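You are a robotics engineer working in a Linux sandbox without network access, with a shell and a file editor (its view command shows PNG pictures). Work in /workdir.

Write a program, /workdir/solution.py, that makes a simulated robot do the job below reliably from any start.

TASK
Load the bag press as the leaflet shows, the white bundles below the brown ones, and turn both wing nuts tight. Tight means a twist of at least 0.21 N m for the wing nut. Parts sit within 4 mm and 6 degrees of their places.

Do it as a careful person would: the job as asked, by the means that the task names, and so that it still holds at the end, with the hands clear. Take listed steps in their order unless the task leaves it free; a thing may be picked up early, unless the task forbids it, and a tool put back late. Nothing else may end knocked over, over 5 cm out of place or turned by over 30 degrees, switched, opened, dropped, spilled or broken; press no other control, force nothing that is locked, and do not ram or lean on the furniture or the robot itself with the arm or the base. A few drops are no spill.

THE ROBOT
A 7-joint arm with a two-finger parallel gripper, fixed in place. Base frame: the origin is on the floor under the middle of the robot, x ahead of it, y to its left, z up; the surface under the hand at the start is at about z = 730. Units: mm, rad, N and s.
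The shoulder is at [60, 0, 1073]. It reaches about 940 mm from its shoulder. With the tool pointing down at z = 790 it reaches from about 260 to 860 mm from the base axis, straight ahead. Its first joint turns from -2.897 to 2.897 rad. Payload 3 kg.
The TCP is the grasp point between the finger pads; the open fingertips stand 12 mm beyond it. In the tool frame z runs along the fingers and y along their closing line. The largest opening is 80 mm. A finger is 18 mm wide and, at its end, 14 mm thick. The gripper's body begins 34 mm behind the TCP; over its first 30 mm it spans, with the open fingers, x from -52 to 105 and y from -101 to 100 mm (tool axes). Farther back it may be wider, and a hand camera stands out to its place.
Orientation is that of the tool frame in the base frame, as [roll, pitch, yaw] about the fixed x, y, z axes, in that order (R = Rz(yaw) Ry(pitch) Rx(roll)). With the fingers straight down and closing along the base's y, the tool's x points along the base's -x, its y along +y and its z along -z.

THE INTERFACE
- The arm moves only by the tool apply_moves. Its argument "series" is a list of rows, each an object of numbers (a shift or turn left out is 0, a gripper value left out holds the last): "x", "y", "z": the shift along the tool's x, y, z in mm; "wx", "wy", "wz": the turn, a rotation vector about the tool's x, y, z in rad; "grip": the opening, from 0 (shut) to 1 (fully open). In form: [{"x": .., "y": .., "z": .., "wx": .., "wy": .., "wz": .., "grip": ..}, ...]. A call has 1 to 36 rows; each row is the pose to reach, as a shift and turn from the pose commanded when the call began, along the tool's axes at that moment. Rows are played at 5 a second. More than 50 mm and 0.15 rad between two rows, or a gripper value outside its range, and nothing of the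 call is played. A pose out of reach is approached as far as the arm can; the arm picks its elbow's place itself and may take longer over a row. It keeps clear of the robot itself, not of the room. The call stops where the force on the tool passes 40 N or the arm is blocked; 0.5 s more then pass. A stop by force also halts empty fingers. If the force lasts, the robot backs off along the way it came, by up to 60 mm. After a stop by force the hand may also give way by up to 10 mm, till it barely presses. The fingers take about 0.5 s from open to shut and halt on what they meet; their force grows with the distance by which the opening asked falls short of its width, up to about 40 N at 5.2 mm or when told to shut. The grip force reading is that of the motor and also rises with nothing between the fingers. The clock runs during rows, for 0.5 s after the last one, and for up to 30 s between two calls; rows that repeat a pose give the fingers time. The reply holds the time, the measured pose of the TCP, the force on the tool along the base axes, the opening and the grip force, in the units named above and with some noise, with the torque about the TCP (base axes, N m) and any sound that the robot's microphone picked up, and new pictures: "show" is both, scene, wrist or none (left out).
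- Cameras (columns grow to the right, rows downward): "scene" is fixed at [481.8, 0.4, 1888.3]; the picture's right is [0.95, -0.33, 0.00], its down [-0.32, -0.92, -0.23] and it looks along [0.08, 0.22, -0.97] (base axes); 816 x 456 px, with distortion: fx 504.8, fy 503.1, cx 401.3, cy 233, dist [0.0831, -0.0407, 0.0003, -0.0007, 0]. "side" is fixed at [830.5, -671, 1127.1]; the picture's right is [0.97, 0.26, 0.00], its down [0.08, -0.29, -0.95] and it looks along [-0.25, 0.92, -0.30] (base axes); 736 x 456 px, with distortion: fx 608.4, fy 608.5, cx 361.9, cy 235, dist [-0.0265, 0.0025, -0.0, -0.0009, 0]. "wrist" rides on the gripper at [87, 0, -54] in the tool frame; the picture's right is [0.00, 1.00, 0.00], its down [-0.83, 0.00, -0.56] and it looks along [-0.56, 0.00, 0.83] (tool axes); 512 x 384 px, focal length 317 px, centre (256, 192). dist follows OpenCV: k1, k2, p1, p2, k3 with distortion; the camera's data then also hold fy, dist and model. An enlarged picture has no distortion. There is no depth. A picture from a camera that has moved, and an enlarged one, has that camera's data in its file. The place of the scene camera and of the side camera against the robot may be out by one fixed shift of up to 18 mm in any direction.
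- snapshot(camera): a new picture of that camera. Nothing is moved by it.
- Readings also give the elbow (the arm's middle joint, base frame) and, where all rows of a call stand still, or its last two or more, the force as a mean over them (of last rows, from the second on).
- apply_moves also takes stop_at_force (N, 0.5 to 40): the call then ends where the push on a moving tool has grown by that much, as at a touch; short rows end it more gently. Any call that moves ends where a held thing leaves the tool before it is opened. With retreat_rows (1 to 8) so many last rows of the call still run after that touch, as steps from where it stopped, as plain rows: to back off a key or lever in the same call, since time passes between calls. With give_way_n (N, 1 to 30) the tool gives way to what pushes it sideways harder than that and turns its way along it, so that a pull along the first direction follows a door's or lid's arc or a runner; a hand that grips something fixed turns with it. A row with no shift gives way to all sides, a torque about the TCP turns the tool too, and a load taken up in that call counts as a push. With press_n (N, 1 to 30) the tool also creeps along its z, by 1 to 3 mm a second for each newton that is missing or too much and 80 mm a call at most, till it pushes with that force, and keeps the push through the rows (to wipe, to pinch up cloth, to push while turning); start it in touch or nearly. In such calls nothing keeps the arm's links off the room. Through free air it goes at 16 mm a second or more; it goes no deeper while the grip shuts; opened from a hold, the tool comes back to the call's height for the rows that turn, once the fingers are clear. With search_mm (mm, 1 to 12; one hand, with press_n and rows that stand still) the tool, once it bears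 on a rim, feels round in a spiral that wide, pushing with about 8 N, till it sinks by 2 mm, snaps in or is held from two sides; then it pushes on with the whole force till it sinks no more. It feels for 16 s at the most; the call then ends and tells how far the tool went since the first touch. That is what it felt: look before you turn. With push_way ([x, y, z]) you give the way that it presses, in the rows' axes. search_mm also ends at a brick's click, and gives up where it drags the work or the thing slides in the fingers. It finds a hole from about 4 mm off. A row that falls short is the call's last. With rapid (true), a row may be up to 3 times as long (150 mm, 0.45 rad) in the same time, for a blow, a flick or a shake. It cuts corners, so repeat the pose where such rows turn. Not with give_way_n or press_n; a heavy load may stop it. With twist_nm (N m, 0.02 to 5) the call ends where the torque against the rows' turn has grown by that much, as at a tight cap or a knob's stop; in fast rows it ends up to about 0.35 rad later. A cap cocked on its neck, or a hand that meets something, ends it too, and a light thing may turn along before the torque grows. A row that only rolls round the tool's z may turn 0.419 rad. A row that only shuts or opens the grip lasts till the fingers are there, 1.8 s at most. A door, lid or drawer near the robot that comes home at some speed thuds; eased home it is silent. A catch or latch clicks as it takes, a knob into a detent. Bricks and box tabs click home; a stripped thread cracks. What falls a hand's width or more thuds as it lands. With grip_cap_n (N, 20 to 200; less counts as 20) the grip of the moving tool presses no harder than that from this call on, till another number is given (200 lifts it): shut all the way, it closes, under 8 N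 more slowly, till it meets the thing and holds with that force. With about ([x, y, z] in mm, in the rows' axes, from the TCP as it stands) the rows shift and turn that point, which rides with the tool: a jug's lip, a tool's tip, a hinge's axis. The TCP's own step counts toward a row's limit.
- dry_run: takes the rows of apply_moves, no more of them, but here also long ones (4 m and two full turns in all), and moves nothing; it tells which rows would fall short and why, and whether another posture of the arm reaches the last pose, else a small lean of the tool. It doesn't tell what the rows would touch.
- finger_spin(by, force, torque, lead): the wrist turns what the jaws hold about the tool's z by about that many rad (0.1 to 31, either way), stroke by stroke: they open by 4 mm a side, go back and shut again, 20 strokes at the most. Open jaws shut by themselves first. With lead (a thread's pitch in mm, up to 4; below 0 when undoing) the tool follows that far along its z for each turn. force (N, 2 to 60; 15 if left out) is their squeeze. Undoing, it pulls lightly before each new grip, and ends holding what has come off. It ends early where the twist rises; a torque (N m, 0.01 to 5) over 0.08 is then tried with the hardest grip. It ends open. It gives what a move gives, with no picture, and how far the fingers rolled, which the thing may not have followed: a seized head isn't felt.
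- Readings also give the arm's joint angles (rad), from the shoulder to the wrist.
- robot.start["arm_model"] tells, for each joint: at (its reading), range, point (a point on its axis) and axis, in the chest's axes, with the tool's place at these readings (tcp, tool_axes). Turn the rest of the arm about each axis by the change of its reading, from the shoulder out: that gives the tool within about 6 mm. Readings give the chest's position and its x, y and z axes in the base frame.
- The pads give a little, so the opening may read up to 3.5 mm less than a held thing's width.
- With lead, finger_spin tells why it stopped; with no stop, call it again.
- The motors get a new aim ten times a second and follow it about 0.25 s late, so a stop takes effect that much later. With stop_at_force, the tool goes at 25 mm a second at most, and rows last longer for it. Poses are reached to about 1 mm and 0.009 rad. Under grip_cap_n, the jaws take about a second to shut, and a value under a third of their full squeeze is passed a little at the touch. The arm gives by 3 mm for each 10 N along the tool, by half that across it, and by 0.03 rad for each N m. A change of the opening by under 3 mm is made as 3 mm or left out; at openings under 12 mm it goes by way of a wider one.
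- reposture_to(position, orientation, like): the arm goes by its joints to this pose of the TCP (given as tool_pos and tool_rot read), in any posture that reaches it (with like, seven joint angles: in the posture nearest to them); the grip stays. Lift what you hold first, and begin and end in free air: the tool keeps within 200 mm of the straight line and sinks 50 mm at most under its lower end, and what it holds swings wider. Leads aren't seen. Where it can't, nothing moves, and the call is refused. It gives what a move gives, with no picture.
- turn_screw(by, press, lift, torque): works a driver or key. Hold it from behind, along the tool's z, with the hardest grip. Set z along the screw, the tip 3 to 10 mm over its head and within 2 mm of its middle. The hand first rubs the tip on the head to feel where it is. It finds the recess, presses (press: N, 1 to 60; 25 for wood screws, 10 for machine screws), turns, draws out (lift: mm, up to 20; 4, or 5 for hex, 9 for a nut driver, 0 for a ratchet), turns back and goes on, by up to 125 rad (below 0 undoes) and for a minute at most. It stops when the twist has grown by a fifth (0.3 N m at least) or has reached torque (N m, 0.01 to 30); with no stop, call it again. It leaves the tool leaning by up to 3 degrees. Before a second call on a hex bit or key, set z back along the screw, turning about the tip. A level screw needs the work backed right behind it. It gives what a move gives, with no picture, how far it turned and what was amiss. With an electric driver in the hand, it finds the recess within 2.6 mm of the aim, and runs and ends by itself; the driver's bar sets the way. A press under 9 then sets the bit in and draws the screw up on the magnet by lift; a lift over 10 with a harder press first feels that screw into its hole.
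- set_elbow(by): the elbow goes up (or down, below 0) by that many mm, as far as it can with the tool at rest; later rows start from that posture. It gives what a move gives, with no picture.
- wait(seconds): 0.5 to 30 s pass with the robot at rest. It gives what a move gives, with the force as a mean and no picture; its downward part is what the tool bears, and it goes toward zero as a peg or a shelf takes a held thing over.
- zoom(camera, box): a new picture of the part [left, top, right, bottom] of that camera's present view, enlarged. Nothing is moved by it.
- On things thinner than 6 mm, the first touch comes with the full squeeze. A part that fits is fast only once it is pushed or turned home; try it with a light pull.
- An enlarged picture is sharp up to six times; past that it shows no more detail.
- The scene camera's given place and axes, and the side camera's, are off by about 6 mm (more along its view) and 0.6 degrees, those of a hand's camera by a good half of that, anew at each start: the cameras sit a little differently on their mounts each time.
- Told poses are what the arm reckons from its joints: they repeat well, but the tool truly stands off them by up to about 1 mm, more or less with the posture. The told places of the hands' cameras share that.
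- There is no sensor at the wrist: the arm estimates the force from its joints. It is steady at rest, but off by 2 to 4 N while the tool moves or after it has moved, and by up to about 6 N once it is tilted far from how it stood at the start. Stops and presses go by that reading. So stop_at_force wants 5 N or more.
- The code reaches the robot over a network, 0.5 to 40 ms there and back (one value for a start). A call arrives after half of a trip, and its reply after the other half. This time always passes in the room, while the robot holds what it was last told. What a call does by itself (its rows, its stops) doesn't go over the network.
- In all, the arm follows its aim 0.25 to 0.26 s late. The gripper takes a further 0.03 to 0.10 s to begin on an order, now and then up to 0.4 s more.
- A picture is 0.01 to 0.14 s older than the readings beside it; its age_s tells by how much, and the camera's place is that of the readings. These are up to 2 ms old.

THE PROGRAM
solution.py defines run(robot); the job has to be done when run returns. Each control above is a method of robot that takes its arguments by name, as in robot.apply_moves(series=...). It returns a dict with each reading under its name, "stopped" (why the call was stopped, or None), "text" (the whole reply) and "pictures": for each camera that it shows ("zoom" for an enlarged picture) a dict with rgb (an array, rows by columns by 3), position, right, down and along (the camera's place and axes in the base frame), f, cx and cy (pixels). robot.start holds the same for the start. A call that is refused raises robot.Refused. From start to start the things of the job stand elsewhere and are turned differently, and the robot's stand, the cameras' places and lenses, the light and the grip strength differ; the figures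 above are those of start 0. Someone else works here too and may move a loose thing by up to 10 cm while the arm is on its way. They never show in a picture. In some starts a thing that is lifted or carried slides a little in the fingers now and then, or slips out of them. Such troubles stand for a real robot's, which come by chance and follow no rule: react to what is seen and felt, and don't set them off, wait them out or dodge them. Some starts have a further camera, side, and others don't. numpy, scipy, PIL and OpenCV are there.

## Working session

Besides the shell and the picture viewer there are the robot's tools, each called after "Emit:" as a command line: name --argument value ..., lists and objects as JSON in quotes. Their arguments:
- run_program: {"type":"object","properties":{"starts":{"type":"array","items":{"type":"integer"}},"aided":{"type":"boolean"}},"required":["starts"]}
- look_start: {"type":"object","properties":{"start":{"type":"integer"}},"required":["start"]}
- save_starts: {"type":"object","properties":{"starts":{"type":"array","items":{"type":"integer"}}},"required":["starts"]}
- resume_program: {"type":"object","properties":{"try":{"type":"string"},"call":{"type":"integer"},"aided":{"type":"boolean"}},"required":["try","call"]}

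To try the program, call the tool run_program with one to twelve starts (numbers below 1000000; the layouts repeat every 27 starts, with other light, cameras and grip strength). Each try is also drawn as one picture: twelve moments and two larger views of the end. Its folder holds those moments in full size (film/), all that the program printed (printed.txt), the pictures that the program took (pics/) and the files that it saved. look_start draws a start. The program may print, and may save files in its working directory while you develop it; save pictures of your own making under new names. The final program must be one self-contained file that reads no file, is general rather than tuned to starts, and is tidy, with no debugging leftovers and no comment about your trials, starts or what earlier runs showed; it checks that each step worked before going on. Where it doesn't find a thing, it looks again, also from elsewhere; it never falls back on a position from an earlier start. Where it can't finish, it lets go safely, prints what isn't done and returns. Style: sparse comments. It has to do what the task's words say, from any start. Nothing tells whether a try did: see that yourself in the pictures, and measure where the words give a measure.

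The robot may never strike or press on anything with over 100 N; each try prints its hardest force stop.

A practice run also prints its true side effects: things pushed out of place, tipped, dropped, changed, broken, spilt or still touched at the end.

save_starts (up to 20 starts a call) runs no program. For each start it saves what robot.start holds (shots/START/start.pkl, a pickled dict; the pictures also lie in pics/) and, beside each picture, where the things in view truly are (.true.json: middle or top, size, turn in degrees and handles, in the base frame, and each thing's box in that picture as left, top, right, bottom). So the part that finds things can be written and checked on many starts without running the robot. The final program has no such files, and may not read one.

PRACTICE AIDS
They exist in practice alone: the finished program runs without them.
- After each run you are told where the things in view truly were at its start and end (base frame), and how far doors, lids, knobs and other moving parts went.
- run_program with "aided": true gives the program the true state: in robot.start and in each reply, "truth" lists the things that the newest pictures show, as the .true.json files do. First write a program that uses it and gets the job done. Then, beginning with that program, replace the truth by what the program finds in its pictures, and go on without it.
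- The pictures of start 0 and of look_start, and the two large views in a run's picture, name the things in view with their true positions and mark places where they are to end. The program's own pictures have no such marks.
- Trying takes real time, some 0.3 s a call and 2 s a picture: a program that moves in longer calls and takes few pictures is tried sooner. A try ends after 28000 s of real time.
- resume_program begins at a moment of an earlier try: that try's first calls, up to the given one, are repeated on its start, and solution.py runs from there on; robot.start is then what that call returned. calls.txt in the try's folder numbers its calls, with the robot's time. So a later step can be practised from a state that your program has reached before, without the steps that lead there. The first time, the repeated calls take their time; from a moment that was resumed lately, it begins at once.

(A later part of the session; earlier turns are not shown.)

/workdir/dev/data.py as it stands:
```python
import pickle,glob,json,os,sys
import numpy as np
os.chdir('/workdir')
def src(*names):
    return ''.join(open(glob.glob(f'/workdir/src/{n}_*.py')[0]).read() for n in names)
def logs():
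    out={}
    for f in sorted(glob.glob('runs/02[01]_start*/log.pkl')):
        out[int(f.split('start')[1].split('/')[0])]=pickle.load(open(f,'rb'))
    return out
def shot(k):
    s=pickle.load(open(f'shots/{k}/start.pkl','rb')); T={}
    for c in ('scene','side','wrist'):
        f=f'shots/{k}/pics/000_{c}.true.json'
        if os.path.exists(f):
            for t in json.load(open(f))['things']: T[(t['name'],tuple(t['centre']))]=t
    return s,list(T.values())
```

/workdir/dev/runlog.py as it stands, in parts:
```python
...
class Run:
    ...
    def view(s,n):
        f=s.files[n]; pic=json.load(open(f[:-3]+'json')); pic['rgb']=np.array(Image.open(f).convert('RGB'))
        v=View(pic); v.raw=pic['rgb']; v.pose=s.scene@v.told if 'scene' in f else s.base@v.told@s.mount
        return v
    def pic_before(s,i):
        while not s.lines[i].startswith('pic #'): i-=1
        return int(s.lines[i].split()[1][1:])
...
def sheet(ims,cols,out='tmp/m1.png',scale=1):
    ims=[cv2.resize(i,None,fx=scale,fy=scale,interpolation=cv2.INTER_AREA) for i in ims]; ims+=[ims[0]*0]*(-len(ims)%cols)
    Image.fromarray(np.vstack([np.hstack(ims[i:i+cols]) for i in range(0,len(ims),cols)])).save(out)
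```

```bash
cd /workdir && dev/lg 051_start1095 > tmp/l.txt; grep -n 'put_washer' tmp/l.txt; n=$(grep -n 'put_washer' tmp/l.txt | sed -n 2p | cut -d: -f1); sed -n "$n,+75p" tmp/l.txt; grep STOP runs/051_start1095/log.txt
```

```text
322:> put_washer -1 #389
347:> put_washer 1 #421
372:> put_washer 1 #447
485:!! put_washer no washer is to be found within reach
490:> put_washer 1 #571
590:!! put_washer no washer is to be found within reach
595:> put_washer 1 #681
708:!! put_washer no washer is to be found within reach
> put_washer 1 #421
. fit_stud 0.87
= stud_tip 1 0.77 -> [386.2, 459.8, 872.1]
> measure_metal washer<298.4 549.5 746.0 0.0>0.91 #423
. fit_nut [<318.3 533.7 755.9 -132.0/64.8/91.7> 0.51]
. fit_washer [<298.5 548.9 746.0 -0.0/0.0/-0.0> 0.91]
. greyness 0.00
. greyness 1.00
= identify . washer<298.4 549.5 746.0 0.0>0.91 -> washer<298.5 548.9 746.0 -0.0/0.0/-0.0>0.91
< measure_metal washer<298.8 549.0 746.0 0.0>0.93
> pick washer<298.8 549.0 746.0 0.0>0.93 G<298.8 549.0 758.8 h156.5/0.0>40 #430
= settle <298.8 549.0 790.8 h156.5/0.0> <298.9 548.4 791.5 h156.7/-0.0>
> check washer<298.8 549.0 746.0 0.0>0.93 #438
fit <-0.2 0.1 -0.3 0.0/-0.1/-0.0> 0.98
> take washer<298.8 549.0 746.0 0.0>0.93 G<298.8 549.0 758.8 h156.5/0.0>40 #439
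= lower 758.80 8 -> True <299.5 548.9 759.1 h156.7/-0.0> F [-2.0, 0.3, 0.0] T 0.16 op 39.80 
= grip 0 -> 28.60 <299.5 548.9 759.1 h156.6/0.0> F [-2.1, 0.4, -0.1] T 0.13 op 28.60 
> hold_over [<386.2 459.8 860.1 0.0> <386.2 459.8 860.1 15.0> <386.2 459.8 860.1 30.0> <386.2 459.8 860.1 45.0> +20] 3 #441
STOP #443 stopped in row 4: the held thing left the tool; the commanded pose is now the measured one
key heard thud
!! hold_over stopped in row 4: the held thing left the tool; the commanded pose is now the measured one
> recover #443
= grip 80 -> 79.80 <374.3 475.1 925.0 h144.3/0.0> F [-1.1, 0.7, -0.7] T 0.07 op 79.80 
. fit_washer [<386.9 460.7 860.1 0.0> 0.19]
= washer_on 1 -> False
> put_washer 1 #447
. fit_stud 0.90
= stud_tip 1 3.92 -> [386.0, 460.1, 872.1]
= look_around [374.5, 474.9, 730.0] metal<99.4 716.4 730.0 0.0>0.49 metal<155.4 662.4 730.0 0.0>0.23 metal<153.4 637.0 730.0 0.0>0.49 metal<170.9 609.5 730.0 0.0>0.19
> measure_metal metal<153.4 637.0 730.0 0.0>0.49 #449
. fit_nut [<141.4 636.6 739.5 40.1/86.8/37.2> 0.77]
. fit_washer [<155.3 625.3 730.0 0.0/-0.0/-0.0> 0.19]
. greyness 1.00
= identify . metal<153.4 637.0 730.0 0.0>0.49 -> nut<141.4 636.6 739.5 40.1/86.8/37.2>0.77
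< measure_metal nut<141.2 636.6 739.0 63.3/87.4/59.9>0.81
> measure_metal metal<99.4 716.4 730.0 0.0>0.49 #455
. fit_nut [<94.4 726.8 738.9 3.7/87.4/78.8> 0.75]
. fit_washer [<90.4 724.3 730.0 -0.0/0.0/-0.0> 0.15]
. greyness 1.00
= identify . metal<99.4 716.4 730.0 0.0>0.49 -> nut<94.4 726.8 738.9 3.7/87.4/78.8>0.75
< measure_metal nut<94.3 726.8 739.0 14.6/86.7/90.2>0.78
> measure_metal metal<155.4 662.4 730.0 0.0>0.23 #461
. fit_nut [<141.4 637.4 737.3 63.5/87.1/59.8> 0.81]
. fit_washer [<169.3 639.5 730.0 0.0> 0.17]
. greyness 1.00
= identify . metal<155.4 662.4 730.0 0.0>0.23 -> nut<141.4 637.4 737.3 63.5/87.1/59.8>0.81
< measure_metal nut<141.3 636.5 739.0 59.0/87.6/55.1>0.82
> measure_metal metal<170.9 609.5 730.0 0.0>0.19 #467
. fit_nut [<141.2 636.6 739.8 96.8/87.1/93.1> 0.85]
. fit_washer [<159.4 630.7 730.0 -0.0/-0.0/0.0> 0.19]
. greyness 1.00
= identify . metal<170.9 609.5 730.0 0.0>0.19 -> nut<141.2 636.6 739.8 96.8/87.1/93.1>0.85
< measure_metal nut<141.1 636.7 739.0 92.4/86.9/88.2>0.82
= read_scene . leaflet<607.4 544.4 730.0 -46.6>0.97 rest<245.1 599.8 730.0 137.2>0.73 metal<341.4 504.4 730.0 0.0>0.50 metal<99.4 716.4 730.0 0.0>0.49 metal<153.4 630.4 7
> measure_metal metal<341.4 504.4 730.0 0.0>0.50 #479
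. fit_nut [<367.5 475.6 738.9 30.1/66.9/-89.1> 0.30]
. fit_washer [<344.4 504.6 730.0 0.0/-0.0/-0.0> 0.87]
. greyness 1.00
= identify . metal<341.4 504.4 730.0 0.0>0.50 -> washer<344.4 504.6 730.0 0.0/-0.0/-0.0>0.87
< measure_metal washer<344.3 504.8 730.0 -0.0>0.89
> measure_metal metal<99.4 716.4 730.0 0.0>0.49 #486
. fit_nut [<94.4 726.7 739.0 -9.4/88.6/64.9> 0.78]
. fit_washer [<88.9 709.6 730.0 0.0/-0.0/-0.0> 0.16]
. greyness 1.00
= identify . metal<99.4 716.4 730.0 0.0>0.49 -> nut<94.4 726.7 739.0 -9.4/88.6/64.9>0.78
< measure_metal nut<94.4 726.8 739.0 12.2/87.0/87.6>0.78
> measure_metal metal<153.4 630.4 730.0 0.0>0.48 #492
. fit_nut [<141.3 636.6 738.9 50.5/86.2/47.6> 0.81]
. fit_washer [<155.4 625.3 730.0 0.0/-0.0/-0.0> 0.18]
. greyness 1.00
= identify . metal<153.4 630.4 730.0 0.0>0.48 -> nut<141.3 636.6 738.9 50.5/86.2/47.6>0.81
< measure_metal nut<141.1 636.4 739.0 81.1/86.6/77.3>0.80
> measure_metal metal<155.4 662.4 730.0 0.0>0.22 #498
. fit_nut [<141.4 636.7 738.7 29.8/88.2/26.5> 0.79]
. fit_washer [<169.4 639.4 730.0 -0.0/0.0/-0.0> 0.17]
. greyness 1.00
    STOP #171 stopped in row 5: the held thing left the tool; the commanded pose is now the measured one
    STOP #287 stopped in row 4: the force on the tool passed its limit at 40 N (the readings are from after the stop); the commanded pose is now the measured one
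    STOP #332 stopped in row 4: the held thing left the tool; the commanded pose is now the measured one
    STOP #443 stopped in row 4: the held thing left the tool; the commanded pose is now the measured one
```

View /workdir/runs/051_start1095/film.png

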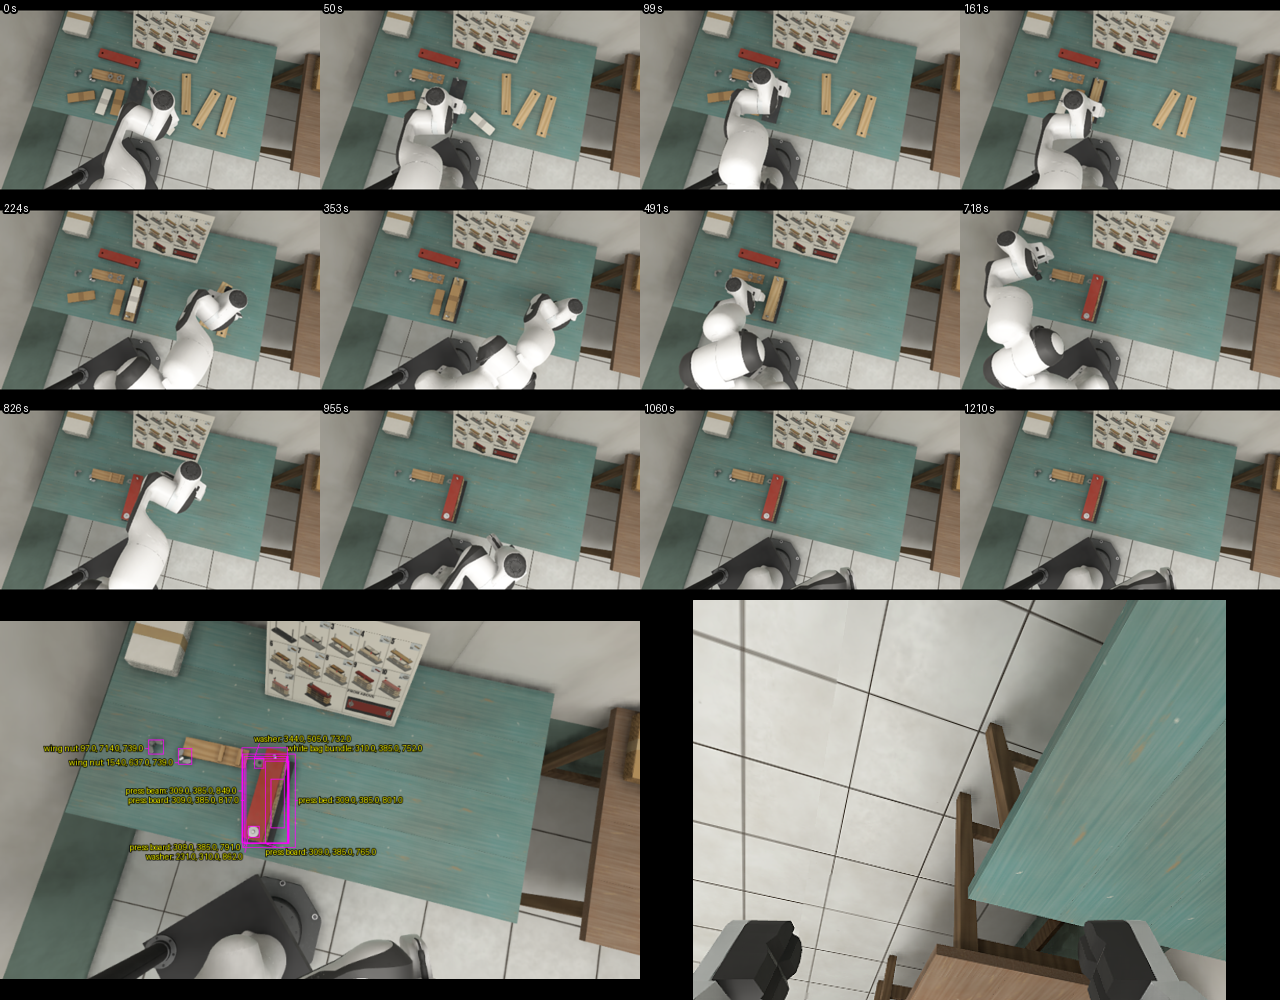

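```bash
cd /workdir && dev/lg 051_start1083 > tmp/l.txt; n=$(grep -n 'STOP' tmp/l.txt | head -1 | cut -d: -f1); sed -n "$((n-22)),+40p" tmp/l.txt; grep -m3 'find_studs' tmp/l.txt; echo; grep -n -B12 -A14 'STOP #287' <(dev/lg 051_start1095)
```

```text
= identify . metal<359.0 647.4 730.0 0.0>0.28 -> washer<356.3 644.6 745.9 -0.0/0.0/-0.0>0.90
< measure_metal washer<356.4 644.6 746.0 0.0>0.92
> measure_metal metal<321.0 685.4 730.0 0.0>0.23 #243
. fit_nut [<349.2 691.6 745.5 42.4/66.5/-179.5> 0.44]
. fit_washer [<319.2 685.8 746.0 -0.0/0.0/-0.0> 0.92]
. greyness 1.00
= identify . metal<321.0 685.4 730.0 0.0>0.23 -> washer<319.2 685.8 746.0 -0.0/0.0/-0.0>0.92
< measure_metal washer<319.5 685.8 746.0 0.0>0.92
= drag brown bundle<252.9 550.2 730.0 45.1>0.74 False -> [<252.9 550.2 758.0 h150.1/0.0> [[-8.5, -8.5, 0.0] [-17.0, -17.0, 0.0] [-25.4, -25.5, 0.0] [-33.9, -34.0, 0.0]]]
> drag brown bundle<252.9 550.2 730.0 45.1>0.74 <252.9 550.2 758.0 h150.1/0.0> [[-8.5, -8.5, 0.0] [-17.0, -17.0, 0.0] [-25.4, -25.5, 0.0] [-33.9, -34.0, 0.0]] #249
= lower 750.72 6 29 -> False <252.9 550.9 757.9 h150.1/0.0> F [0.3, -1.1, 1.2] T 0.08 op 0.00 14: the force on the tool chan
> measure_slab brown bundle<219.4 517.9 730.0 45.1>0.74 #258
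= slabs_in . [219.4, 517.9, 730.0] -> [brown bundle<217.3 514.9 730.0 45.0>0.65]
< measure_slab brown bundle<217.3 514.9 730.0 45.0>0.65
> pick brown bundle<217.3 514.9 730.0 45.0>0.65 G<196.1 493.7 743.5 h45.0/0.0>68 #261
= settle <196.1 493.7 785.5 h45.0/0.0> <196.3 493.9 785.5 h45.0/0.1>
> check brown bundle<217.3 514.9 730.0 45.0>0.65 #269
fit <1.2 0.2 -0.2 0.3> 0.68
> take brown bundle<218.1 515.8 730.0 45.0>0.65 G<196.1 493.7 743.5 h45.0/0.0>68 #270
= lower 743.50 8 -> True <196.8 494.1 743.4 h45.0/0.2> F [1.5, -1.9, 2.2] T -0.01 op 67.90 
= grip 0 -> 47.20 <196.8 494.1 743.6 h45.0/0.1> F [1.8, -2.0, 2.7] T 0.02 op 47.20 
> hold_over [<405.0 422.7 822.1 138.5> <405.0 422.7 822.1 -41.5>] 4 #272
STOP #274 stopped in row 8: the held thing left the tool; the commanded pose is now the measured one
!! hold_over stopped in row 8: the held thing left the tool; the commanded pose is now the measured one
> recover #274
key heard thud
= grip 80 -> 79.80 <313.7 470.7 925.4 h-9.1/0.1> F [0.8, -1.4, -0.9] T 0.06 op 79.80 
> slab_laid #275
. fit_stud 0.81
= stud_tip -1 5.56 -> [486.5, 350.7, 872.1]
. fit_stud 0.82
= stud_tip 1 5.56 -> [324.3, 494.0, 872.1]
= find_studs <405.4 422.4 730.1 138.5>
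= top_slab brown bundle -> brown bundle<417.8 413.9 822.0 138.5>0.01
< slab_laid False
> lay_slab #283
> after_fall #283
> clear_fallen brown bundle [343.8, 465.9, 730.0] #283
> fallen_slab brown bundle [343.8, 465.9, 730.0] #283
. find_fallen brown bundle<394.7 389.2 769.7 138.3/-0.1/78.6>0.49 brown bundle<387.7 416.8 773.5 -41.9/0.6/101.2>0.47 brown bundle<371.3 452.9 808.9 138.8/-0.7/5.5>0.46 b
= slabs_in . [313.7, 470.5, 730.0] -> [beam<531.5 551.0 730.0 147.5>0.78]
= find_studs <405.1 423.0 730.1 138.5>
= find_studs <405.0 422.5 730.1 138.4>
= find_studs <404.9 422.7 730.1 138.6>

223-. greyness 1.00
224-= identify . metal<299.4 550.4 730.0 0.0>0.39 -> washer<298.3 549.4 745.9 -0.0/0.0/-0.1>0.90
225-< measure_metal washer<298.4 549.5 746.0 0.0>0.91
226-> measure_metal metal<259.4 588.4 730.0 0.0>0.37 #279
227-. fit_nut [<281.7 600.9 745.8 46.4/65.4/179.7> 0.44]
228-. fit_washer [<258.5 587.1 745.9 -0.0/0.0/-0.0> 0.90]
229-. greyness 1.00
230-= identify . metal<259.4 588.4 730.0 0.0>0.37 -> washer<258.5 587.1 745.9 -0.0/0.0/-0.0>0.90
231-< measure_metal washer<258.7 587.2 746.0 -0.0>0.94
232-= drag brown bundle<215.3 427.1 730.0 45.7>0.74 False -> [<216.9 424.5 760.7 h-59.3/25.0> [[-8.6, 8.4, 0.0] [-17.2, 16.8, 0.0] [-25.8, 25.2, 0.0] [-34.3, 33.5, 0.0]]]
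233-> drag brown bundle<215.3 427.1 730.0 45.7>0.74 <216.9 424.5 760.7 h-59.3/25.0> [[-8.6, 8.4, 0.0] [-17.2, 16.8, 0.0] [-25.8, 25.2, 0.0] [-34.3, 33.5, 0.0]] #283
234-= lower 753.69 6 29 -> False <216.5 424.5 760.1 h-59.2/24.9> F [-0.9, 0.5, 1.4] T -0.04 op 0.00 15: the force on the tool chan
235:STOP #287 stopped in row 4: the force on the tool passed its limit at 40 N (the readings are from after the stop); the commanded pose is now the measured one
236-> measure_slab brown bundle<182.0 461.1 730.0 45.7>0.74 #290
237-= slabs_in . [182.0, 461.1, 730.0] -> [brown bundle<182.3 460.2 730.0 45.6>0.71 rest<244.0 600.6 730.0 136.1>0.73]
238-< measure_slab brown bundle<182.3 460.2 730.0 45.6>0.71
239-> pick brown bundle<182.3 460.2 730.0 45.6>0.71 G<196.3 474.5 743.5 h-134.4/0.0>68 #292
240-= settle <196.3 474.5 785.5 h-134.4/0.0> <196.6 475.0 785.3 h-134.5/0.0>
241-> check brown bundle<182.3 460.2 730.0 45.6>0.71 #298
242-fit <-0.5 -0.0 -0.1 0.1> 0.65
243-> take brown bundle<182.0 459.8 730.0 45.6>0.71 G<196.3 474.5 743.5 h-134.4/0.0>68 #299
244-= lower 743.50 8 -> True <196.3 474.6 743.7 h-134.5/0.0> F [-1.4, 0.4, 0.1] T 0.13 op 68.00 
245-= grip 0 -> 47.90 <196.3 474.6 743.9 h-134.4/0.0> F [-1.0, 0.9, 0.0] T 0.14 op 47.90 
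246-> hold_over [<308.7 384.6 822.1 44.2> <308.7 384.6 822.1 -135.8>] 4 #301
247-= settle <323.5 399.0 890.0 h-135.8/0.0> <322.9 399.7 890.3 h-135.7/0.1>
248-< hold_over <323.5 399.0 836.0 h-135.8/0.0>
249-= lower 833.99 8 -> True <323.6 399.6 835.0 h-135.7/0.1> F [-2.4, 1.0, 2.1] T 0.05 op 47.90 
```

View /workdir/runs/051_start1083/film.png

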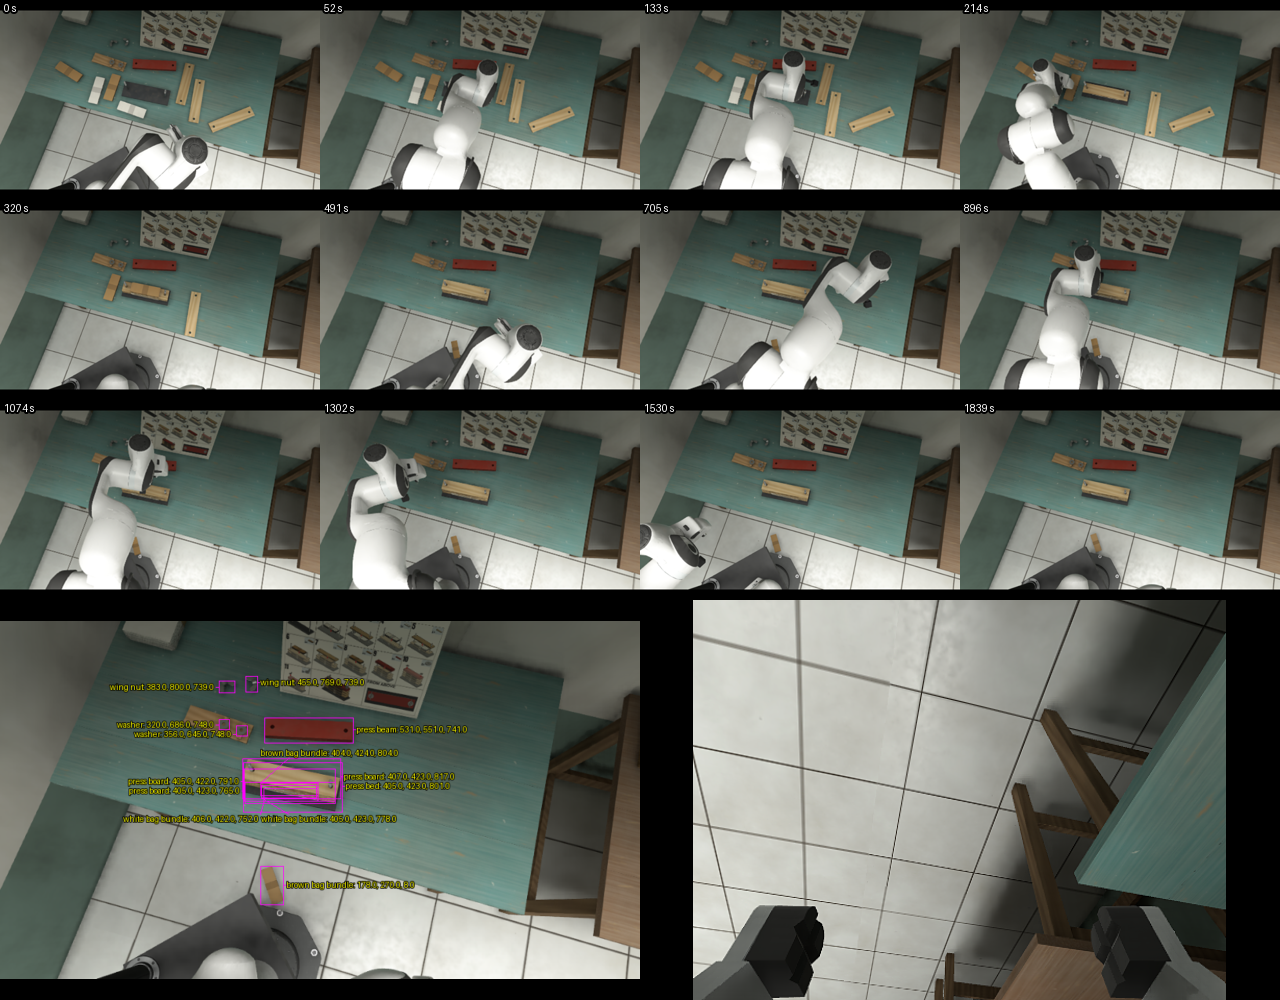

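```bash
cd /workdir && sed -n '282,292p' runs/051_start1095/calls.txt | cut -c1-260; grep -n -A8 '> drag brown bundle<215' runs/051_start1095/log.txt | cut -c1-250; echo; grep -l 'Stopped at' runs/0[3-5]*/printed.txt | while read f; do echo "$f $(grep 'Stopped at' $f | cut -c1-90)"; done | tail -50
```

```text
282 443.2 s apply_moves
283 443.2 s zoom
284 465.6 s apply_moves
285 467.1 s apply_moves
286 470.6 s apply_moves
287 471.9 s apply_moves
288 476.0 s apply_moves
289 479.6 s apply_moves
290 481.3 s apply_moves
291 484.2 s apply_moves
292 484.3 s snapshot
332:  > drag brown bundle<215.3 427.1 730.0 45.7/0.0/0.0>0.74 <216.9 424.5 760.7 h-59.3/25.0> [[-8.6, 8.4, 0.0] [-17.2, 16.8, 0.0] [-25.8, 25.2, 0.0] [-34.3, 33.5, 0.0]] #283
333-    = lower 753.69 6 29 -> False <216.5 424.5 760.1 h-59.2/24.9> F [-0.9, 0.5, 1.4] T -0.04 op 0.00 15: the force on the tool chan
334-    STOP #287 stopped in row 4: the force on the tool passed its limit at 40 N (the readings are from after the stop); the commanded pose is now the measured one
335-  > measure_slab brown bundle<182.0 461.1 730.0 45.7/0.0/0.0>0.74 #290
336-    pic #292 wrist
337-    = slabs_in . [182.0, 461.1, 730.0] -> [brown bundle<182.3 460.2 730.0 45.6/0.0/0.0>0.71 rest<244.0 600.6 730.0 136.1/0.0/0.0>0.73]
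338-  < measure_slab brown bundle<182.3 460.2 730.0 45.6/0.0/0.0>0.71
339-  > pick brown bundle<182.3 460.2 730.0 45.6/0.0/0.0>0.71 G<196.3 474.5 743.5 h-134.4/0.0>68 #292
340-    = settle <196.3 474.5 785.5 h-134.4/0.0> -> None <196.6 475.0 785.3 h-134.5/0.0>

runs/033_start34/printed.txt Stopped at layer 2 (board): the board doesn't go down. Not done: layer 2 (board), layer 3 
runs/033_start41/printed.txt Stopped at layer 1 (white bundle): the hand met something over the white bundle. Not done:
runs/033_start42/printed.txt Stopped at finding the press: the press isn't to be found. Not done: finding the press, la
runs/035_start28/printed.txt Stopped at wing nut 1: the hand met something over the nut. Not done: wing nut 1, wing nut
runs/035_start30/printed.txt Stopped at wing nut 2: no nut is to be found within reach. Not done: wing nut 2, tightenin
runs/035_start47/printed.txt Stopped at wing nut 2: no nut is to be found within reach. Not done: wing nut 2, tightenin
runs/036_start47/printed.txt Stopped at layer 2 (board): the board doesn't go down. Not done: layer 2 (board), layer 3 
runs/036_start52/printed.txt Stopped at layer 7 (brown bundle): no brown bundle is to be found. Not done: layer 7 (brow
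runs/037_start47/printed.txt Stopped at layer 6 (board): the hand met something over the board. Not done: layer 6 (boar
runs/037_start61/printed.txt Stopped at layer 3 (white bundle): stopped in row 13: the force on the tool passed its lim
runs/037_start62/printed.txt Stopped at layer 6 (board): there is no room to get at the board. Not done: layer 6 (board
runs/037_start63/printed.txt Stopped at layer 7 (brown bundle): no brown bundle is to be found. Not done: layer 7 (brow
runs/037_start64/printed.txt Stopped at layer 3 (white bundle): no place to look at the white bundle from. Not done: la
runs/037_start65/printed.txt Stopped at layer 8 (beam): there is no room to get at the brown bundle. Not done: layer 8 
runs/037_start66/printed.txt Stopped at layer 2 (board): there is no room to get at the white bundle. Not done: layer 2
runs/037_start67/printed.txt Stopped at layer 2 (board): the white bundle doesn't go down. Not done: layer 2 (board), l
runs/039_start47/printed.txt Stopped at layer 3 (white bundle): no free place on the table. Not done: layer 3 (white bu
runs/039_start61/printed.txt Stopped at layer 1 (white bundle): no free place on the table. Not done: layer 1 (white bu
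runs/039_start62/printed.txt Stopped at layer 1 (white bundle): no free place on the table. Not done: layer 1 (white bu
runs/039_start63/printed.txt Stopped at layer 2 (board): no free place on the table. Not done: layer 2 (board), layer 3
runs/039_start64/printed.txt Stopped at layer 8 (beam): no free place on the table. Not done: layer 8 (beam).
runs/039_start65/printed.txt Stopped at layer 1 (white bundle): no free place on the table. Not done: layer 1 (white bu
runs/039_start66/printed.txt Stopped at layer 3 (white bundle): no free place on the table. Not done: layer 3 (white bu
runs/039_start67/printed.txt Stopped at layer 2 (board): no free place on the table. Not done: layer 2 (board), layer 3
runs/040_start62/printed.txt Stopped at layer 1 (white bundle): the white bundle isn't where it was. Not done: layer 1 
runs/040_start66/printed.txt Stopped at layer 8 (beam): no brown bundle is to be found. Not done: layer 8 (beam).
runs/041_start1000/printed.txt Stopped at finding the press: the studs aren't to be seen. Not done: finding the press, la
runs/041_start1001/printed.txt Stopped at wing nut 2: no nut is to be found within reach. Not done: wing nut 2, tightenin
runs/041_start1002/printed.txt Stopped at wing nut 2: no nut is to be found within reach. Not done: wing nut 2, tightenin
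runs/041_start1008/printed.txt Stopped at layer 8 (beam): the brown bundle has been shifted. Not done: layer 8 (beam), wa
runs/045_start1000/printed.txt Stopped at layer 8 (beam): there is no room to get at the beam. Not done: layer 8 (beam), 
runs/046_start1025/printed.txt Stopped at wing nut 2: no nut is to be found within reach. Not done: wing nut 2, tightenin
runs/047_start1037/printed.txt Stopped at layer 1 (white bundle): the fingers found nothing to press on. Not done: layer 
runs/047_start1042/printed.txt Stopped at layer 1 (white bundle): the white bundle isn't where it was. Not done: layer 1 
runs/047_start1052/printed.txt Stopped at washer 2: no washer is to be found within reach. Not done: washer 2, wing nut 1
runs/047_start1056/printed.txt Stopped at wing nut 2: no nut is to be found within reach. Not done: wing nut 2, tightenin
runs/051_start1083/printed.txt Stopped at layer 7 (brown bundle): no brown bundle is to be found. Not done: layer 7 (brow
runs/051_start1095/printed.txt Stopped at washer 2: no washer is to be found within reach. Not done: washer 2, wing nut 1
```

```bash
cd /workdir && grep -h 'passed its limit' runs/04[4-9]*/log.txt runs/05*/log.txt | wc -l; for f in $(grep -l 'passed its limit' runs/04[4-9]*/log.txt runs/05*/log.txt); do echo == $f; grep -B3 'passed its limit' $f | grep -v 'pic #' | cut -c1-170; done | head -80
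```

```text
1
== runs/051_start1095/log.txt
  = drag brown bundle<215.3 427.1 730.0 45.7/0.0/0.0>0.74 False -> [<216.9 424.5 760.7 h-59.3/25.0> [[-8.6, 8.4, 0.0] [-17.2, 16.8, 0.0] [-25.8, 25.2, 0.0] [-34.3, 33.5, 
  > drag brown bundle<215.3 427.1 730.0 45.7/0.0/0.0>0.74 <216.9 424.5 760.7 h-59.3/25.0> [[-8.6, 8.4, 0.0] [-17.2, 16.8, 0.0] [-25.8, 25.2, 0.0] [-34.3, 33.5, 0.0]] #283
    = lower 753.69 6 29 -> False <216.5 424.5 760.1 h-59.2/24.9> F [-0.9, 0.5, 1.4] T -0.04 op 0.00 15: the force on the tool chan
    STOP #287 stopped in row 4: the force on the tool passed its limit at 40 N (the readings are from after the stop); the commanded pose is now the measured one
```

```bash
cd /workdir && for r in 047_start1056 046_start1025 047_start1052 051_start1084 051_start1093; do echo == $r; dev/lg $r 'measure_metal (nut|washer)<.*[0-9]$|^!!|set_down|> put_' 120 | grep -v '^> measure' | awk '/put_washer|put_nut/{p=1} p' | uniq | head -42; done
```

```text
== 047_start1056
> put_washer -1 #312
< measure_metal washer<319.2 685.7 746.0 0.0>0.94
> put_washer 1 #339
< measure_metal washer<354.7 645.8 746.0 -0.0>0.52
> put_nut -1 #370
< measure_metal nut<468.2 766.7 739.0 114.8/88.7/-54.0>0.69
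!! check the nut isn't where it was
> put_nut -1 #393
< measure_metal nut<500.6 816.6 743.4 -11.7/64.8/174.6>0.67
< measure_metal nut<380.2 812.6 739.0 -119.1/85.1/-36.8>0.71
> set_down <230.0 627.5 746.8 h15.0/32.0> #417
< set_down nut<235.2 639.1 738.9 -151.3/85.8/-36.7>1.00
< measure_metal nut<254.8 633.9 739.0 -28.3/86.8/91.6>0.84
> set_down <230.0 627.5 743.7 h165.0/0.0> #442
< set_down nut<233.1 640.5 739.0 -9.1/87.4/96.0>1.00
< measure_metal nut<233.5 635.2 739.9 41.4/84.9/149.7>0.79
> set_down <230.0 627.5 754.5 h-150.0/45.0> #465
< set_down nut<231.9 628.9 735.6 -146.7/29.1/1.6>1.00
< measure_metal nut<239.1 630.3 730.0 29.1>0.58
> put_nut 1 #538
< measure_metal nut<500.7 816.6 743.6 -5.2/63.0/179.9>0.68
< measure_metal nut<500.1 817.2 743.4 -10.5/64.4/175.7>0.67
< measure_metal nut<501.1 816.1 743.6 -6.3/63.0/179.0>0.68
!! stand_nut no nut is to be found within reach
> put_nut 1 #636
< measure_metal nut<500.5 816.5 743.3 -12.2/65.0/174.3>0.67
< measure_metal nut<500.5 816.6 743.4 -11.8/64.8/174.6>0.66
!! stand_nut no nut is to be found within reach
> put_nut 1 #756
< measure_metal nut<500.7 816.4 743.6 -5.9/62.9/179.5>0.68
< measure_metal nut<501.1 816.4 743.4 -9.6/64.2/176.3>0.68
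!! stand_nut no nut is to be found within reach
== 046_start1025
> put_washer -1 #328
< measure_metal washer<360.5 616.4 746.0 -0.0>0.87
> put_washer 1 #364
< measure_metal washer<329.6 661.7 746.0 0.0>0.94
> put_nut -1 #392
< measure_metal nut<175.3 789.1 739.0 -8.6/89.2/52.0>0.73
> set_down <192.8 661.6 753.9 h-45.0/45.0> #411
< set_down nut<191.9 662.2 735.4 -43.7/24.5/0.6>1.00
< measure_metal nut<190.3 663.4 730.0 135.7>0.59
> put_nut 1 #483
< measure_metal nut<481.8 773.3 739.1 -133.9/88.7/-106.8>0.69
!! take the grip missed the nut
> put_nut 1 #508
< measure_metal nut<504.4 782.2 738.9 -92.8/84.2/-18.2>0.67
!! take the grip missed the nut
> put_nut 1 #534
< measure_metal nut<539.9 741.5 743.7 -9.3/63.9/174.4>0.66
!! take the grip missed the nut
> put_nut 1 #567
< measure_metal nut<535.9 758.6 743.9 13.1/63.3/174.9>0.74
< measure_metal nut<535.6 759.0 744.0 12.1/63.4/174.1>0.73
< measure_metal nut<536.0 758.6 743.7 16.0/63.0/177.4>0.73
< measure_metal nut<535.6 758.6 744.2 12.0/62.9/174.0>0.71
!! stand_nut no nut is to be found within reach
> put_nut 1 #698
< measure_metal nut<535.7 758.7 744.0 12.3/63.3/174.2>0.76
< measure_metal nut<535.6 758.8 744.4 12.8/62.0/175.0>0.69
< measure_metal nut<535.4 758.5 744.1 12.1/63.1/174.0>0.74
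< measure_metal nut<535.7 758.7 744.6 12.3/61.7/174.8>0.71
!! stand_nut no nut is to be found within reach
> put_nut 1 #865
< measure_metal nut<535.6 758.8 743.9 11.9/63.5/174.0>0.74
< measure_metal nut<535.9 758.9 744.1 16.5/61.5/178.6>0.72
< measure_metal nut<535.8 758.7 743.9 13.5/63.2/175.2>0.76
< measure_metal nut<535.6 758.7 744.4 11.4/62.4/173.6>0.70
!! stand_nut no nut is to be found within reach
== 047_start1052
> put_washer -1 #316
< measure_metal washer<360.2 616.5 746.0 0.0>0.90
!! hold_over stopped in row 6: the held thing left the tool; the commanded pose is now the measured one
> put_washer -1 #341
< measure_metal washer<329.5 661.8 746.0 -0.0>0.92
> put_washer 1 #375
< measure_metal nut<175.1 789.0 739.0 -9.2/89.4/51.2>0.73
< measure_metal nut<481.5 773.6 739.0 -114.4/87.0/-87.6>0.72
< measure_metal nut<481.6 773.0 739.0 -108.2/88.8/-81.4>0.62
< measure_metal nut<175.2 788.9 739.0 -140.1/87.8/-80.5>0.75
< measure_metal nut<480.6 773.6 739.0 -109.0/86.8/-82.5>0.71
< measure_metal nut<175.1 788.8 739.0 -104.8/89.5/-44.6>0.73
!! put_washer no washer is to be found within reach
> put_washer 1 #489
< measure_metal nut<481.4 773.2 739.0 -109.5/88.7/-82.5>0.67
< measure_metal nut<174.6 789.1 739.0 -143.9/86.3/-84.0>0.67
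< measure_metal nut<481.4 773.3 739.0 -110.2/86.8/-83.4>0.71
< measure_metal nut<175.0 788.9 739.0 -138.3/88.0/-78.6>0.75
!! put_washer no washer is to be found within reach
> put_washer 1 #590
< measure_metal nut<175.0 788.8 739.0 -131.9/88.8/-72.2>0.76
< measure_metal nut<481.8 773.5 739.0 -113.6/87.1/-86.6>0.73
< measure_metal nut<481.3 773.5 739.0 -111.1/86.8/-84.4>0.71
< measure_metal nut<175.2 788.8 739.0 -134.7/87.9/-74.7>0.75
!! put_washer no washer is to be found within reach
== 051_start1084
> put_washer -1 #296
< measure_metal washer<245.5 589.6 746.0 0.0>0.94
> put_washer 1 #327
< measure_metal washer<209.3 631.1 746.0 0.0>0.95
> put_nut -1 #359
< measure_metal nut<386.5 502.7 739.2 -95.0/86.9/107.4>0.83
> set_down <129.3 570.8 745.9 h75.0/-15.0> #382
< set_down nut<142.3 569.0 739.3 -76.5/87.0/108.4>1.00
< measure_metal nut<136.6 569.9 739.0 -104.1/88.4/81.3>0.80
> set_down <129.3 570.8 753.2 h-45.0/-28.0> #407
< set_down nut<128.9 571.2 733.8 137.0/19.9/1.1>1.00
< measure_metal nut<130.0 570.0 730.0 135.1>0.59
!! hold_over the nut slipped out
> put_nut -1 #435
< measure_metal nut<281.4 748.6 739.0 -94.2/88.2/-82.3>0.84
> set_down <129.3 570.7 754.7 h15.0/45.0> #459
< set_down nut<126.9 570.5 735.2 13.6/24.6/-0.4>1.00
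< measure_metal nut<120.8 567.5 730.0 17.7>0.61
> put_nut 1 #524
!! stand_nut no nut is to be found within reach
> put_nut 1 #603
!! stand_nut no nut is to be found within reach
> put_nut 1 #679
< measure_metal nut<199.5 656.5 738.0 138.8>0.59
== 051_start1093
> put_washer -1 #326
< measure_metal washer<311.5 686.1 746.0 0.0>0.93
> put_washer 1 #363
< measure_metal washer<272.4 725.2 746.0 0.0>0.94
> put_nut -1 #394
< measure_metal nut<392.8 744.9 739.0 -49.7/87.2/89.1>0.77
> set_down <182.6 663.9 745.9 h45.0/15.0> #411
< set_down nut<188.6 670.3 740.4 -45.8/87.4/89.0>1.00
< measure_metal nut<183.8 665.7 744.0 40.1/62.7/175.7>0.76
> set_down <182.6 663.9 747.8 h30.0/-19.2> #433
< set_down nut<195.3 671.8 740.2 -100.0/87.1/50.0>1.00
< measure_metal nut<189.7 668.7 743.9 25.6/62.6/176.6>0.75
> set_down <182.6 663.9 748.6 h15.0/-19.4> #457
< set_down nut<196.3 666.9 739.9 -122.3/87.2/42.9>1.00
< measure_metal nut<190.1 665.9 744.1 10.4/62.3/176.3>0.75
> set_down <182.6 663.9 748.4 h0.0/-19.6> #481
< set_down nut<196.6 663.8 739.9 -140.2/87.4/39.6>1.00
< measure_metal nut<190.1 664.3 744.1 -4.1/62.3/176.4>0.71
> set_down <182.6 663.9 748.1 h0.0/-19.6> #506
< set_down nut<196.7 663.4 740.2 -136.9/87.5/43.1>1.00
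< measure_metal nut<190.4 663.9 744.1 -4.1/62.4/176.3>0.71
> set_down <182.6 663.9 748.7 h0.0/-19.6> #531
< set_down nut<195.8 665.1 740.2 -141.3/86.9/38.4>1.00
< measure_metal nut<189.6 665.2 744.2 -9.1/63.2/172.7>0.63
> set_down <182.6 663.9 747.6 h-30.0/-18.5> #556
< set_down nut<194.6 657.0 740.5 -153.3/85.5/56.5>1.00
< measure_metal nut<189.5 660.5 743.6 -33.9/63.3/176.5>0.64
> set_down <182.6 663.9 748.3 h-30.0/-18.6> #580
< set_down nut<194.2 656.6 739.2 -173.0/87.3/36.8>1.00
< measure_metal nut<194.3 657.3 739.0 -133.4/87.0/76.9>0.77
!! stand_nut the nut won't stand
> put_nut -1 #599
< measure_metal nut<194.5 657.4 739.0 -127.2/87.2/83.2>0.77
> set_down <182.6 663.9 754.6 h-75.0/-28.0> #621
< set_down nut<183.8 659.2 735.7 108.1/31.6/2.0>1.00
< measure_metal nut<185.9 652.2 730.0 103.7>0.61
> put_nut 1 #695
< measure_metal nut<42.5 618.6 739.1 12.8/87.0/-96.5>0.78
> set_down <182.7 663.9 753.4 h-90.0/-28.0> #713
< set_down nut<182.9 664.3 733.5 86.5/20.3/-1.1>1.00
< measure_metal nut<183.3 661.8 730.0 90.2>0.62
```

```bash
cd /workdir && dev/lg 051_start1084 > tmp/l.txt; n=$(grep -n 'nut slipped' tmp/l.txt | head -1 | cut -d: -f1); sed -n "$n,\$p" tmp/l.txt | grep -E 'look_around|read_scene|identify|measure_metal|!!|put_nut' | cut -c1-200 | head -70; cat dev/drop.py
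```

```text
!! hold_over the nut slipped out
> put_nut -1 #435
= look_around [130.1, 569.4, 730.0] metal<352.7 485.2 730.0 0.0>0.17 metal<290.1 740.6 730.0 0.0>0.52 metal<307.6 768.1 730.0 0.0>0.19 metal<211.3 673.1 730.0 0.0>0.17
> measure_metal metal<290.1 740.6 730.0 0.0>0.52 #444
= identify . metal<290.1 740.6 730.0 0.0>0.52 -> nut<281.5 749.0 737.9 -103.3/88.4/-91.2>0.90
< measure_metal nut<281.4 748.6 739.0 -94.2/88.2/-82.3>0.84
> measure_metal nut<126.9 570.5 735.2 13.6/24.6/-0.4>1.00 #467
= identify . nut<126.9 570.5 735.2 13.6/24.6/-0.4>1.00 -> nut<120.4 566.5 731.8 17.8/0.9/-1.3>0.60
< measure_metal nut<120.8 567.5 730.0 17.7>0.61
> put_nut 1 #524
> measure_metal metal<307.6 768.1 730.0 0.0>0.19 #529
= identify . metal<307.6 768.1 730.0 0.0>0.19
> measure_metal metal<352.7 485.2 730.0 0.0>0.17 #532
= identify . metal<352.7 485.2 730.0 0.0>0.17
> measure_metal metal<211.3 673.1 730.0 0.0>0.17 #535
= identify . metal<211.3 673.1 730.0 0.0>0.17 -> nut<199.0 659.0 731.4 138.9/-1.4/-0.5>0.48
= read_scene . leaflet<591.0 576.8 730.0 -45.3>0.97 rest<195.5 646.6 730.0 131.6>0.87
= look_around [459.2, -26.9, 730.0] metal<513.0 -111.9 730.0 0.0>0.61 metal<451.7 -36.9 730.0 0.0>0.39 metal<569.2 -145.6 730.0 0.0>0.24 metal<485.5 -94.4 730.0 0.0>0.19 
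> measure_metal metal<513.0 -111.9 730.0 0.0>0.61 #549
= identify . metal<513.0 -111.9 730.0 0.0>0.61 -> nut<506.1 -127.7 739.5 -28.9/66.6/-72.6>0.46
> measure_metal metal<451.7 -36.9 730.0 0.0>0.39 #553
= identify . metal<451.7 -36.9 730.0 0.0>0.39
> measure_metal metal<544.2 -121.9 730.0 0.0>0.19 #555
= identify . metal<544.2 -121.9 730.0 0.0>0.19 -> nut<525.3 -125.4 738.4 79.5/83.2/34.2>0.48
> measure_metal metal<569.2 -145.6 730.0 0.0>0.24 #559
= identify . metal<569.2 -145.6 730.0 0.0>0.24 -> nut<554.7 -121.7 739.8 -20.0/67.2/90.0>0.47
> measure_metal metal<485.5 -94.4 730.0 0.0>0.19 #563
= identify . metal<485.5 -94.4 730.0 0.0>0.19
= look_around [678.7, -41.6, 730.0]
= look_around [427.9, 157.2, 730.0]
= look_around [630.2, 243.7, 730.0]
= look_around [316.4, 307.0, 730.0]
= look_around [457.3, 476.0, 730.0]
= look_around [149.0, 389.9, 730.0] metal<40.3 388.7 730.0 0.0>0.25
> measure_metal metal<40.3 388.7 730.0 0.0>0.25 #580
= identify . metal<40.3 388.7 730.0 0.0>0.25
= look_around [197.9, 604.4, 730.0]
= look_around [-37.7, 387.8, 730.0] metal<-40.2 445.3 730.0 0.0>0.26
> measure_metal metal<-40.2 445.3 730.0 0.0>0.26 #587
= identify . metal<-40.2 445.3 730.0 0.0>0.26 -> nut<-43.9 422.8 739.5 -31.1/62.7/-74.4>0.50
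= look_around [-91.5, 601.1, 730.0]
= look_around [370.8, 372.3, 730.0] 0
= look_around [370.8, 372.3, 730.0] 1.57
= look_around [370.8, 372.3, 730.0] -1.57
= read_scene . leaflet<599.0 566.8 730.0 -45.3>0.99 rest<195.5 646.5 730.0 131.6>0.87
!! stand_nut no nut is to be found within reach
> put_nut 1 #603
= look_around [-28.0, 328.4, 730.0] metal<-49.2 460.9 730.0 0.0>0.23
> measure_metal metal<-49.2 460.9 730.0 0.0>0.23 #610
= identify . metal<-49.2 460.9 730.0 0.0>0.23 -> nut<-49.6 435.4 739.6 -29.4/66.5/-72.9>0.48
= read_scene . leaflet<599.0 566.8 730.0 -45.3>0.99 rest<195.5 646.5 730.0 131.6>0.87
= look_around [459.2, -27.1, 730.0] metal<512.9 -112.1 730.0 0.0>0.61 metal<451.7 -38.3 730.0 0.0>0.36 metal<569.2 -145.8 730.0 0.0>0.25 metal<485.4 -94.6 730.0 0.0>0.19 
> measure_metal metal<512.9 -112.1 730.0 0.0>0.61 #623
= identify . metal<512.9 -112.1 730.0 0.0>0.61 -> nut<506.3 -126.6 739.4 -30.9/64.0/-74.6>0.49
> measure_metal metal<451.7 -38.3 730.0 0.0>0.36 #627
= identify . metal<451.7 -38.3 730.0 0.0>0.36
> measure_metal metal<544.2 -122.1 730.0 0.0>0.19 #629
= identify . metal<544.2 -122.1 730.0 0.0>0.19 -> nut<527.6 -127.7 740.6 -30.1/68.7/-74.1>0.49
> measure_metal metal<569.2 -145.8 730.0 0.0>0.25 #633
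= identify . metal<569.2 -145.8 730.0 0.0>0.25 -> nut<554.4 -120.7 740.6 -20.3/67.3/90.1>0.45
> measure_metal metal<485.4 -94.6 730.0 0.0>0.19 #637
= identify . metal<485.4 -94.6 730.0 0.0>0.19 -> nut<461.8 -89.1 739.8 114.0/69.5/67.6>0.46
= look_around [678.7, -41.9, 730.0]
= look_around [428.0, 157.0, 730.0]
= look_around [630.3, 243.4, 730.0]
= look_around [316.5, 306.9, 730.0]
= look_around [457.6, 475.8, 730.0]
= look_around [149.2, 389.9, 730.0] metal<44.2 382.4 730.0 0.0>0.33 metal<206.7 668.6 730.0 0.0>0.17
> measure_metal metal<44.2 382.4 730.0 0.0>0.33 #656
= identify . metal<44.2 382.4 730.0 0.0>0.33 -> nut<9.3 373.4 740.2 -29.1/66.1/-72.6>0.49


# ======== dev: lets go of slabs on the way, to practise the recovery
import random as _rnd
_ho=Job.hold_over; _dropped={}
def _ho2(s,targets,gap):
    held=s.hand.held; n=(s.room.layers(),len(s.room.parts),held.kind,tuple(np.round(targets[0].p[:2]/20)))
    if held.kind in DROP and _dropped.get(n,0)<1 and _rnd.random()<P_DROP:
        _dropped[n]=1
        t=min((t for t in targets if s.plan.reaches(t@held.pose.inverse())),key=lambda t:s.plan.roll_to(t@held.pose.inverse()))
        s.hand.rise(); path=s.plan.route((t@held.pose.inverse()).lifted_to(CARRY),s.hand.load())
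        k=max(1,round(len(path)*_rnd.uniform(*WHERE)))
        s.arm.travel(path[:k]); s.hand.check_hold()
        if held.kind in COLOUR_OF:
            tilt=s.arm.aim.nudged([0,0,-10,_rnd.uniform(-.15,.15),_rnd.uniform(-.25,.25),0])
            s.arm.line(tilt)
        say('DROP',held.kind,k,len(path),s.arm.pose@held.pose)
        s.arm.grip(75); s.hand.check_hold()
    return _ho(s,targets,gap)
Job.hold_over=_ho2
_steps=Job.steps
def _steps2(s):
    _rnd.seed(int(s.arm.pose.p.sum()*10)+SEED)
    return list(_steps(s))[:LAST]
Job.steps=_steps2
DROP,P_DROP,WHERE,LAST,SEED=set(ORDER),0.5,(0.3,0.95),9,0
```

```bash
cd /workdir && cat > tmp/t20.py <<'E'
exec(open('dev/runlog.py').read())
r=Run('051_start1084')
ims=[]
for i,l in enumerate(r.lines):
    if l.startswith('= look_around [130.1') or l.startswith('= look_around [197.9') or (l.startswith('= identify . metal<211.3')):
        n=r.pic_before(i); print(n,l[:80]); v=r.view(n); ims.append(cv2.resize(v.raw,(640,480)))
        if 'identify' in l: ims.append(cv2.resize(r.view(sorted(k for k in r.files if k>n)[0]).raw,(640,480)))
sheet(ims[:4],2)
E
python3 tmp/t20.py
```

```text
444 = look_around [130.1, 569.4, 730.0] -> None metal<352.7 485.2 730.0 0.0/0.0/0.0>
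537 = identify . metal<211.3 673.1 730.0 0.0/0.0/0.0>0.17 -> nut<199.0 659.0 731.4 1
585 = look_around [197.9, 604.4, 730.0] -> None
```

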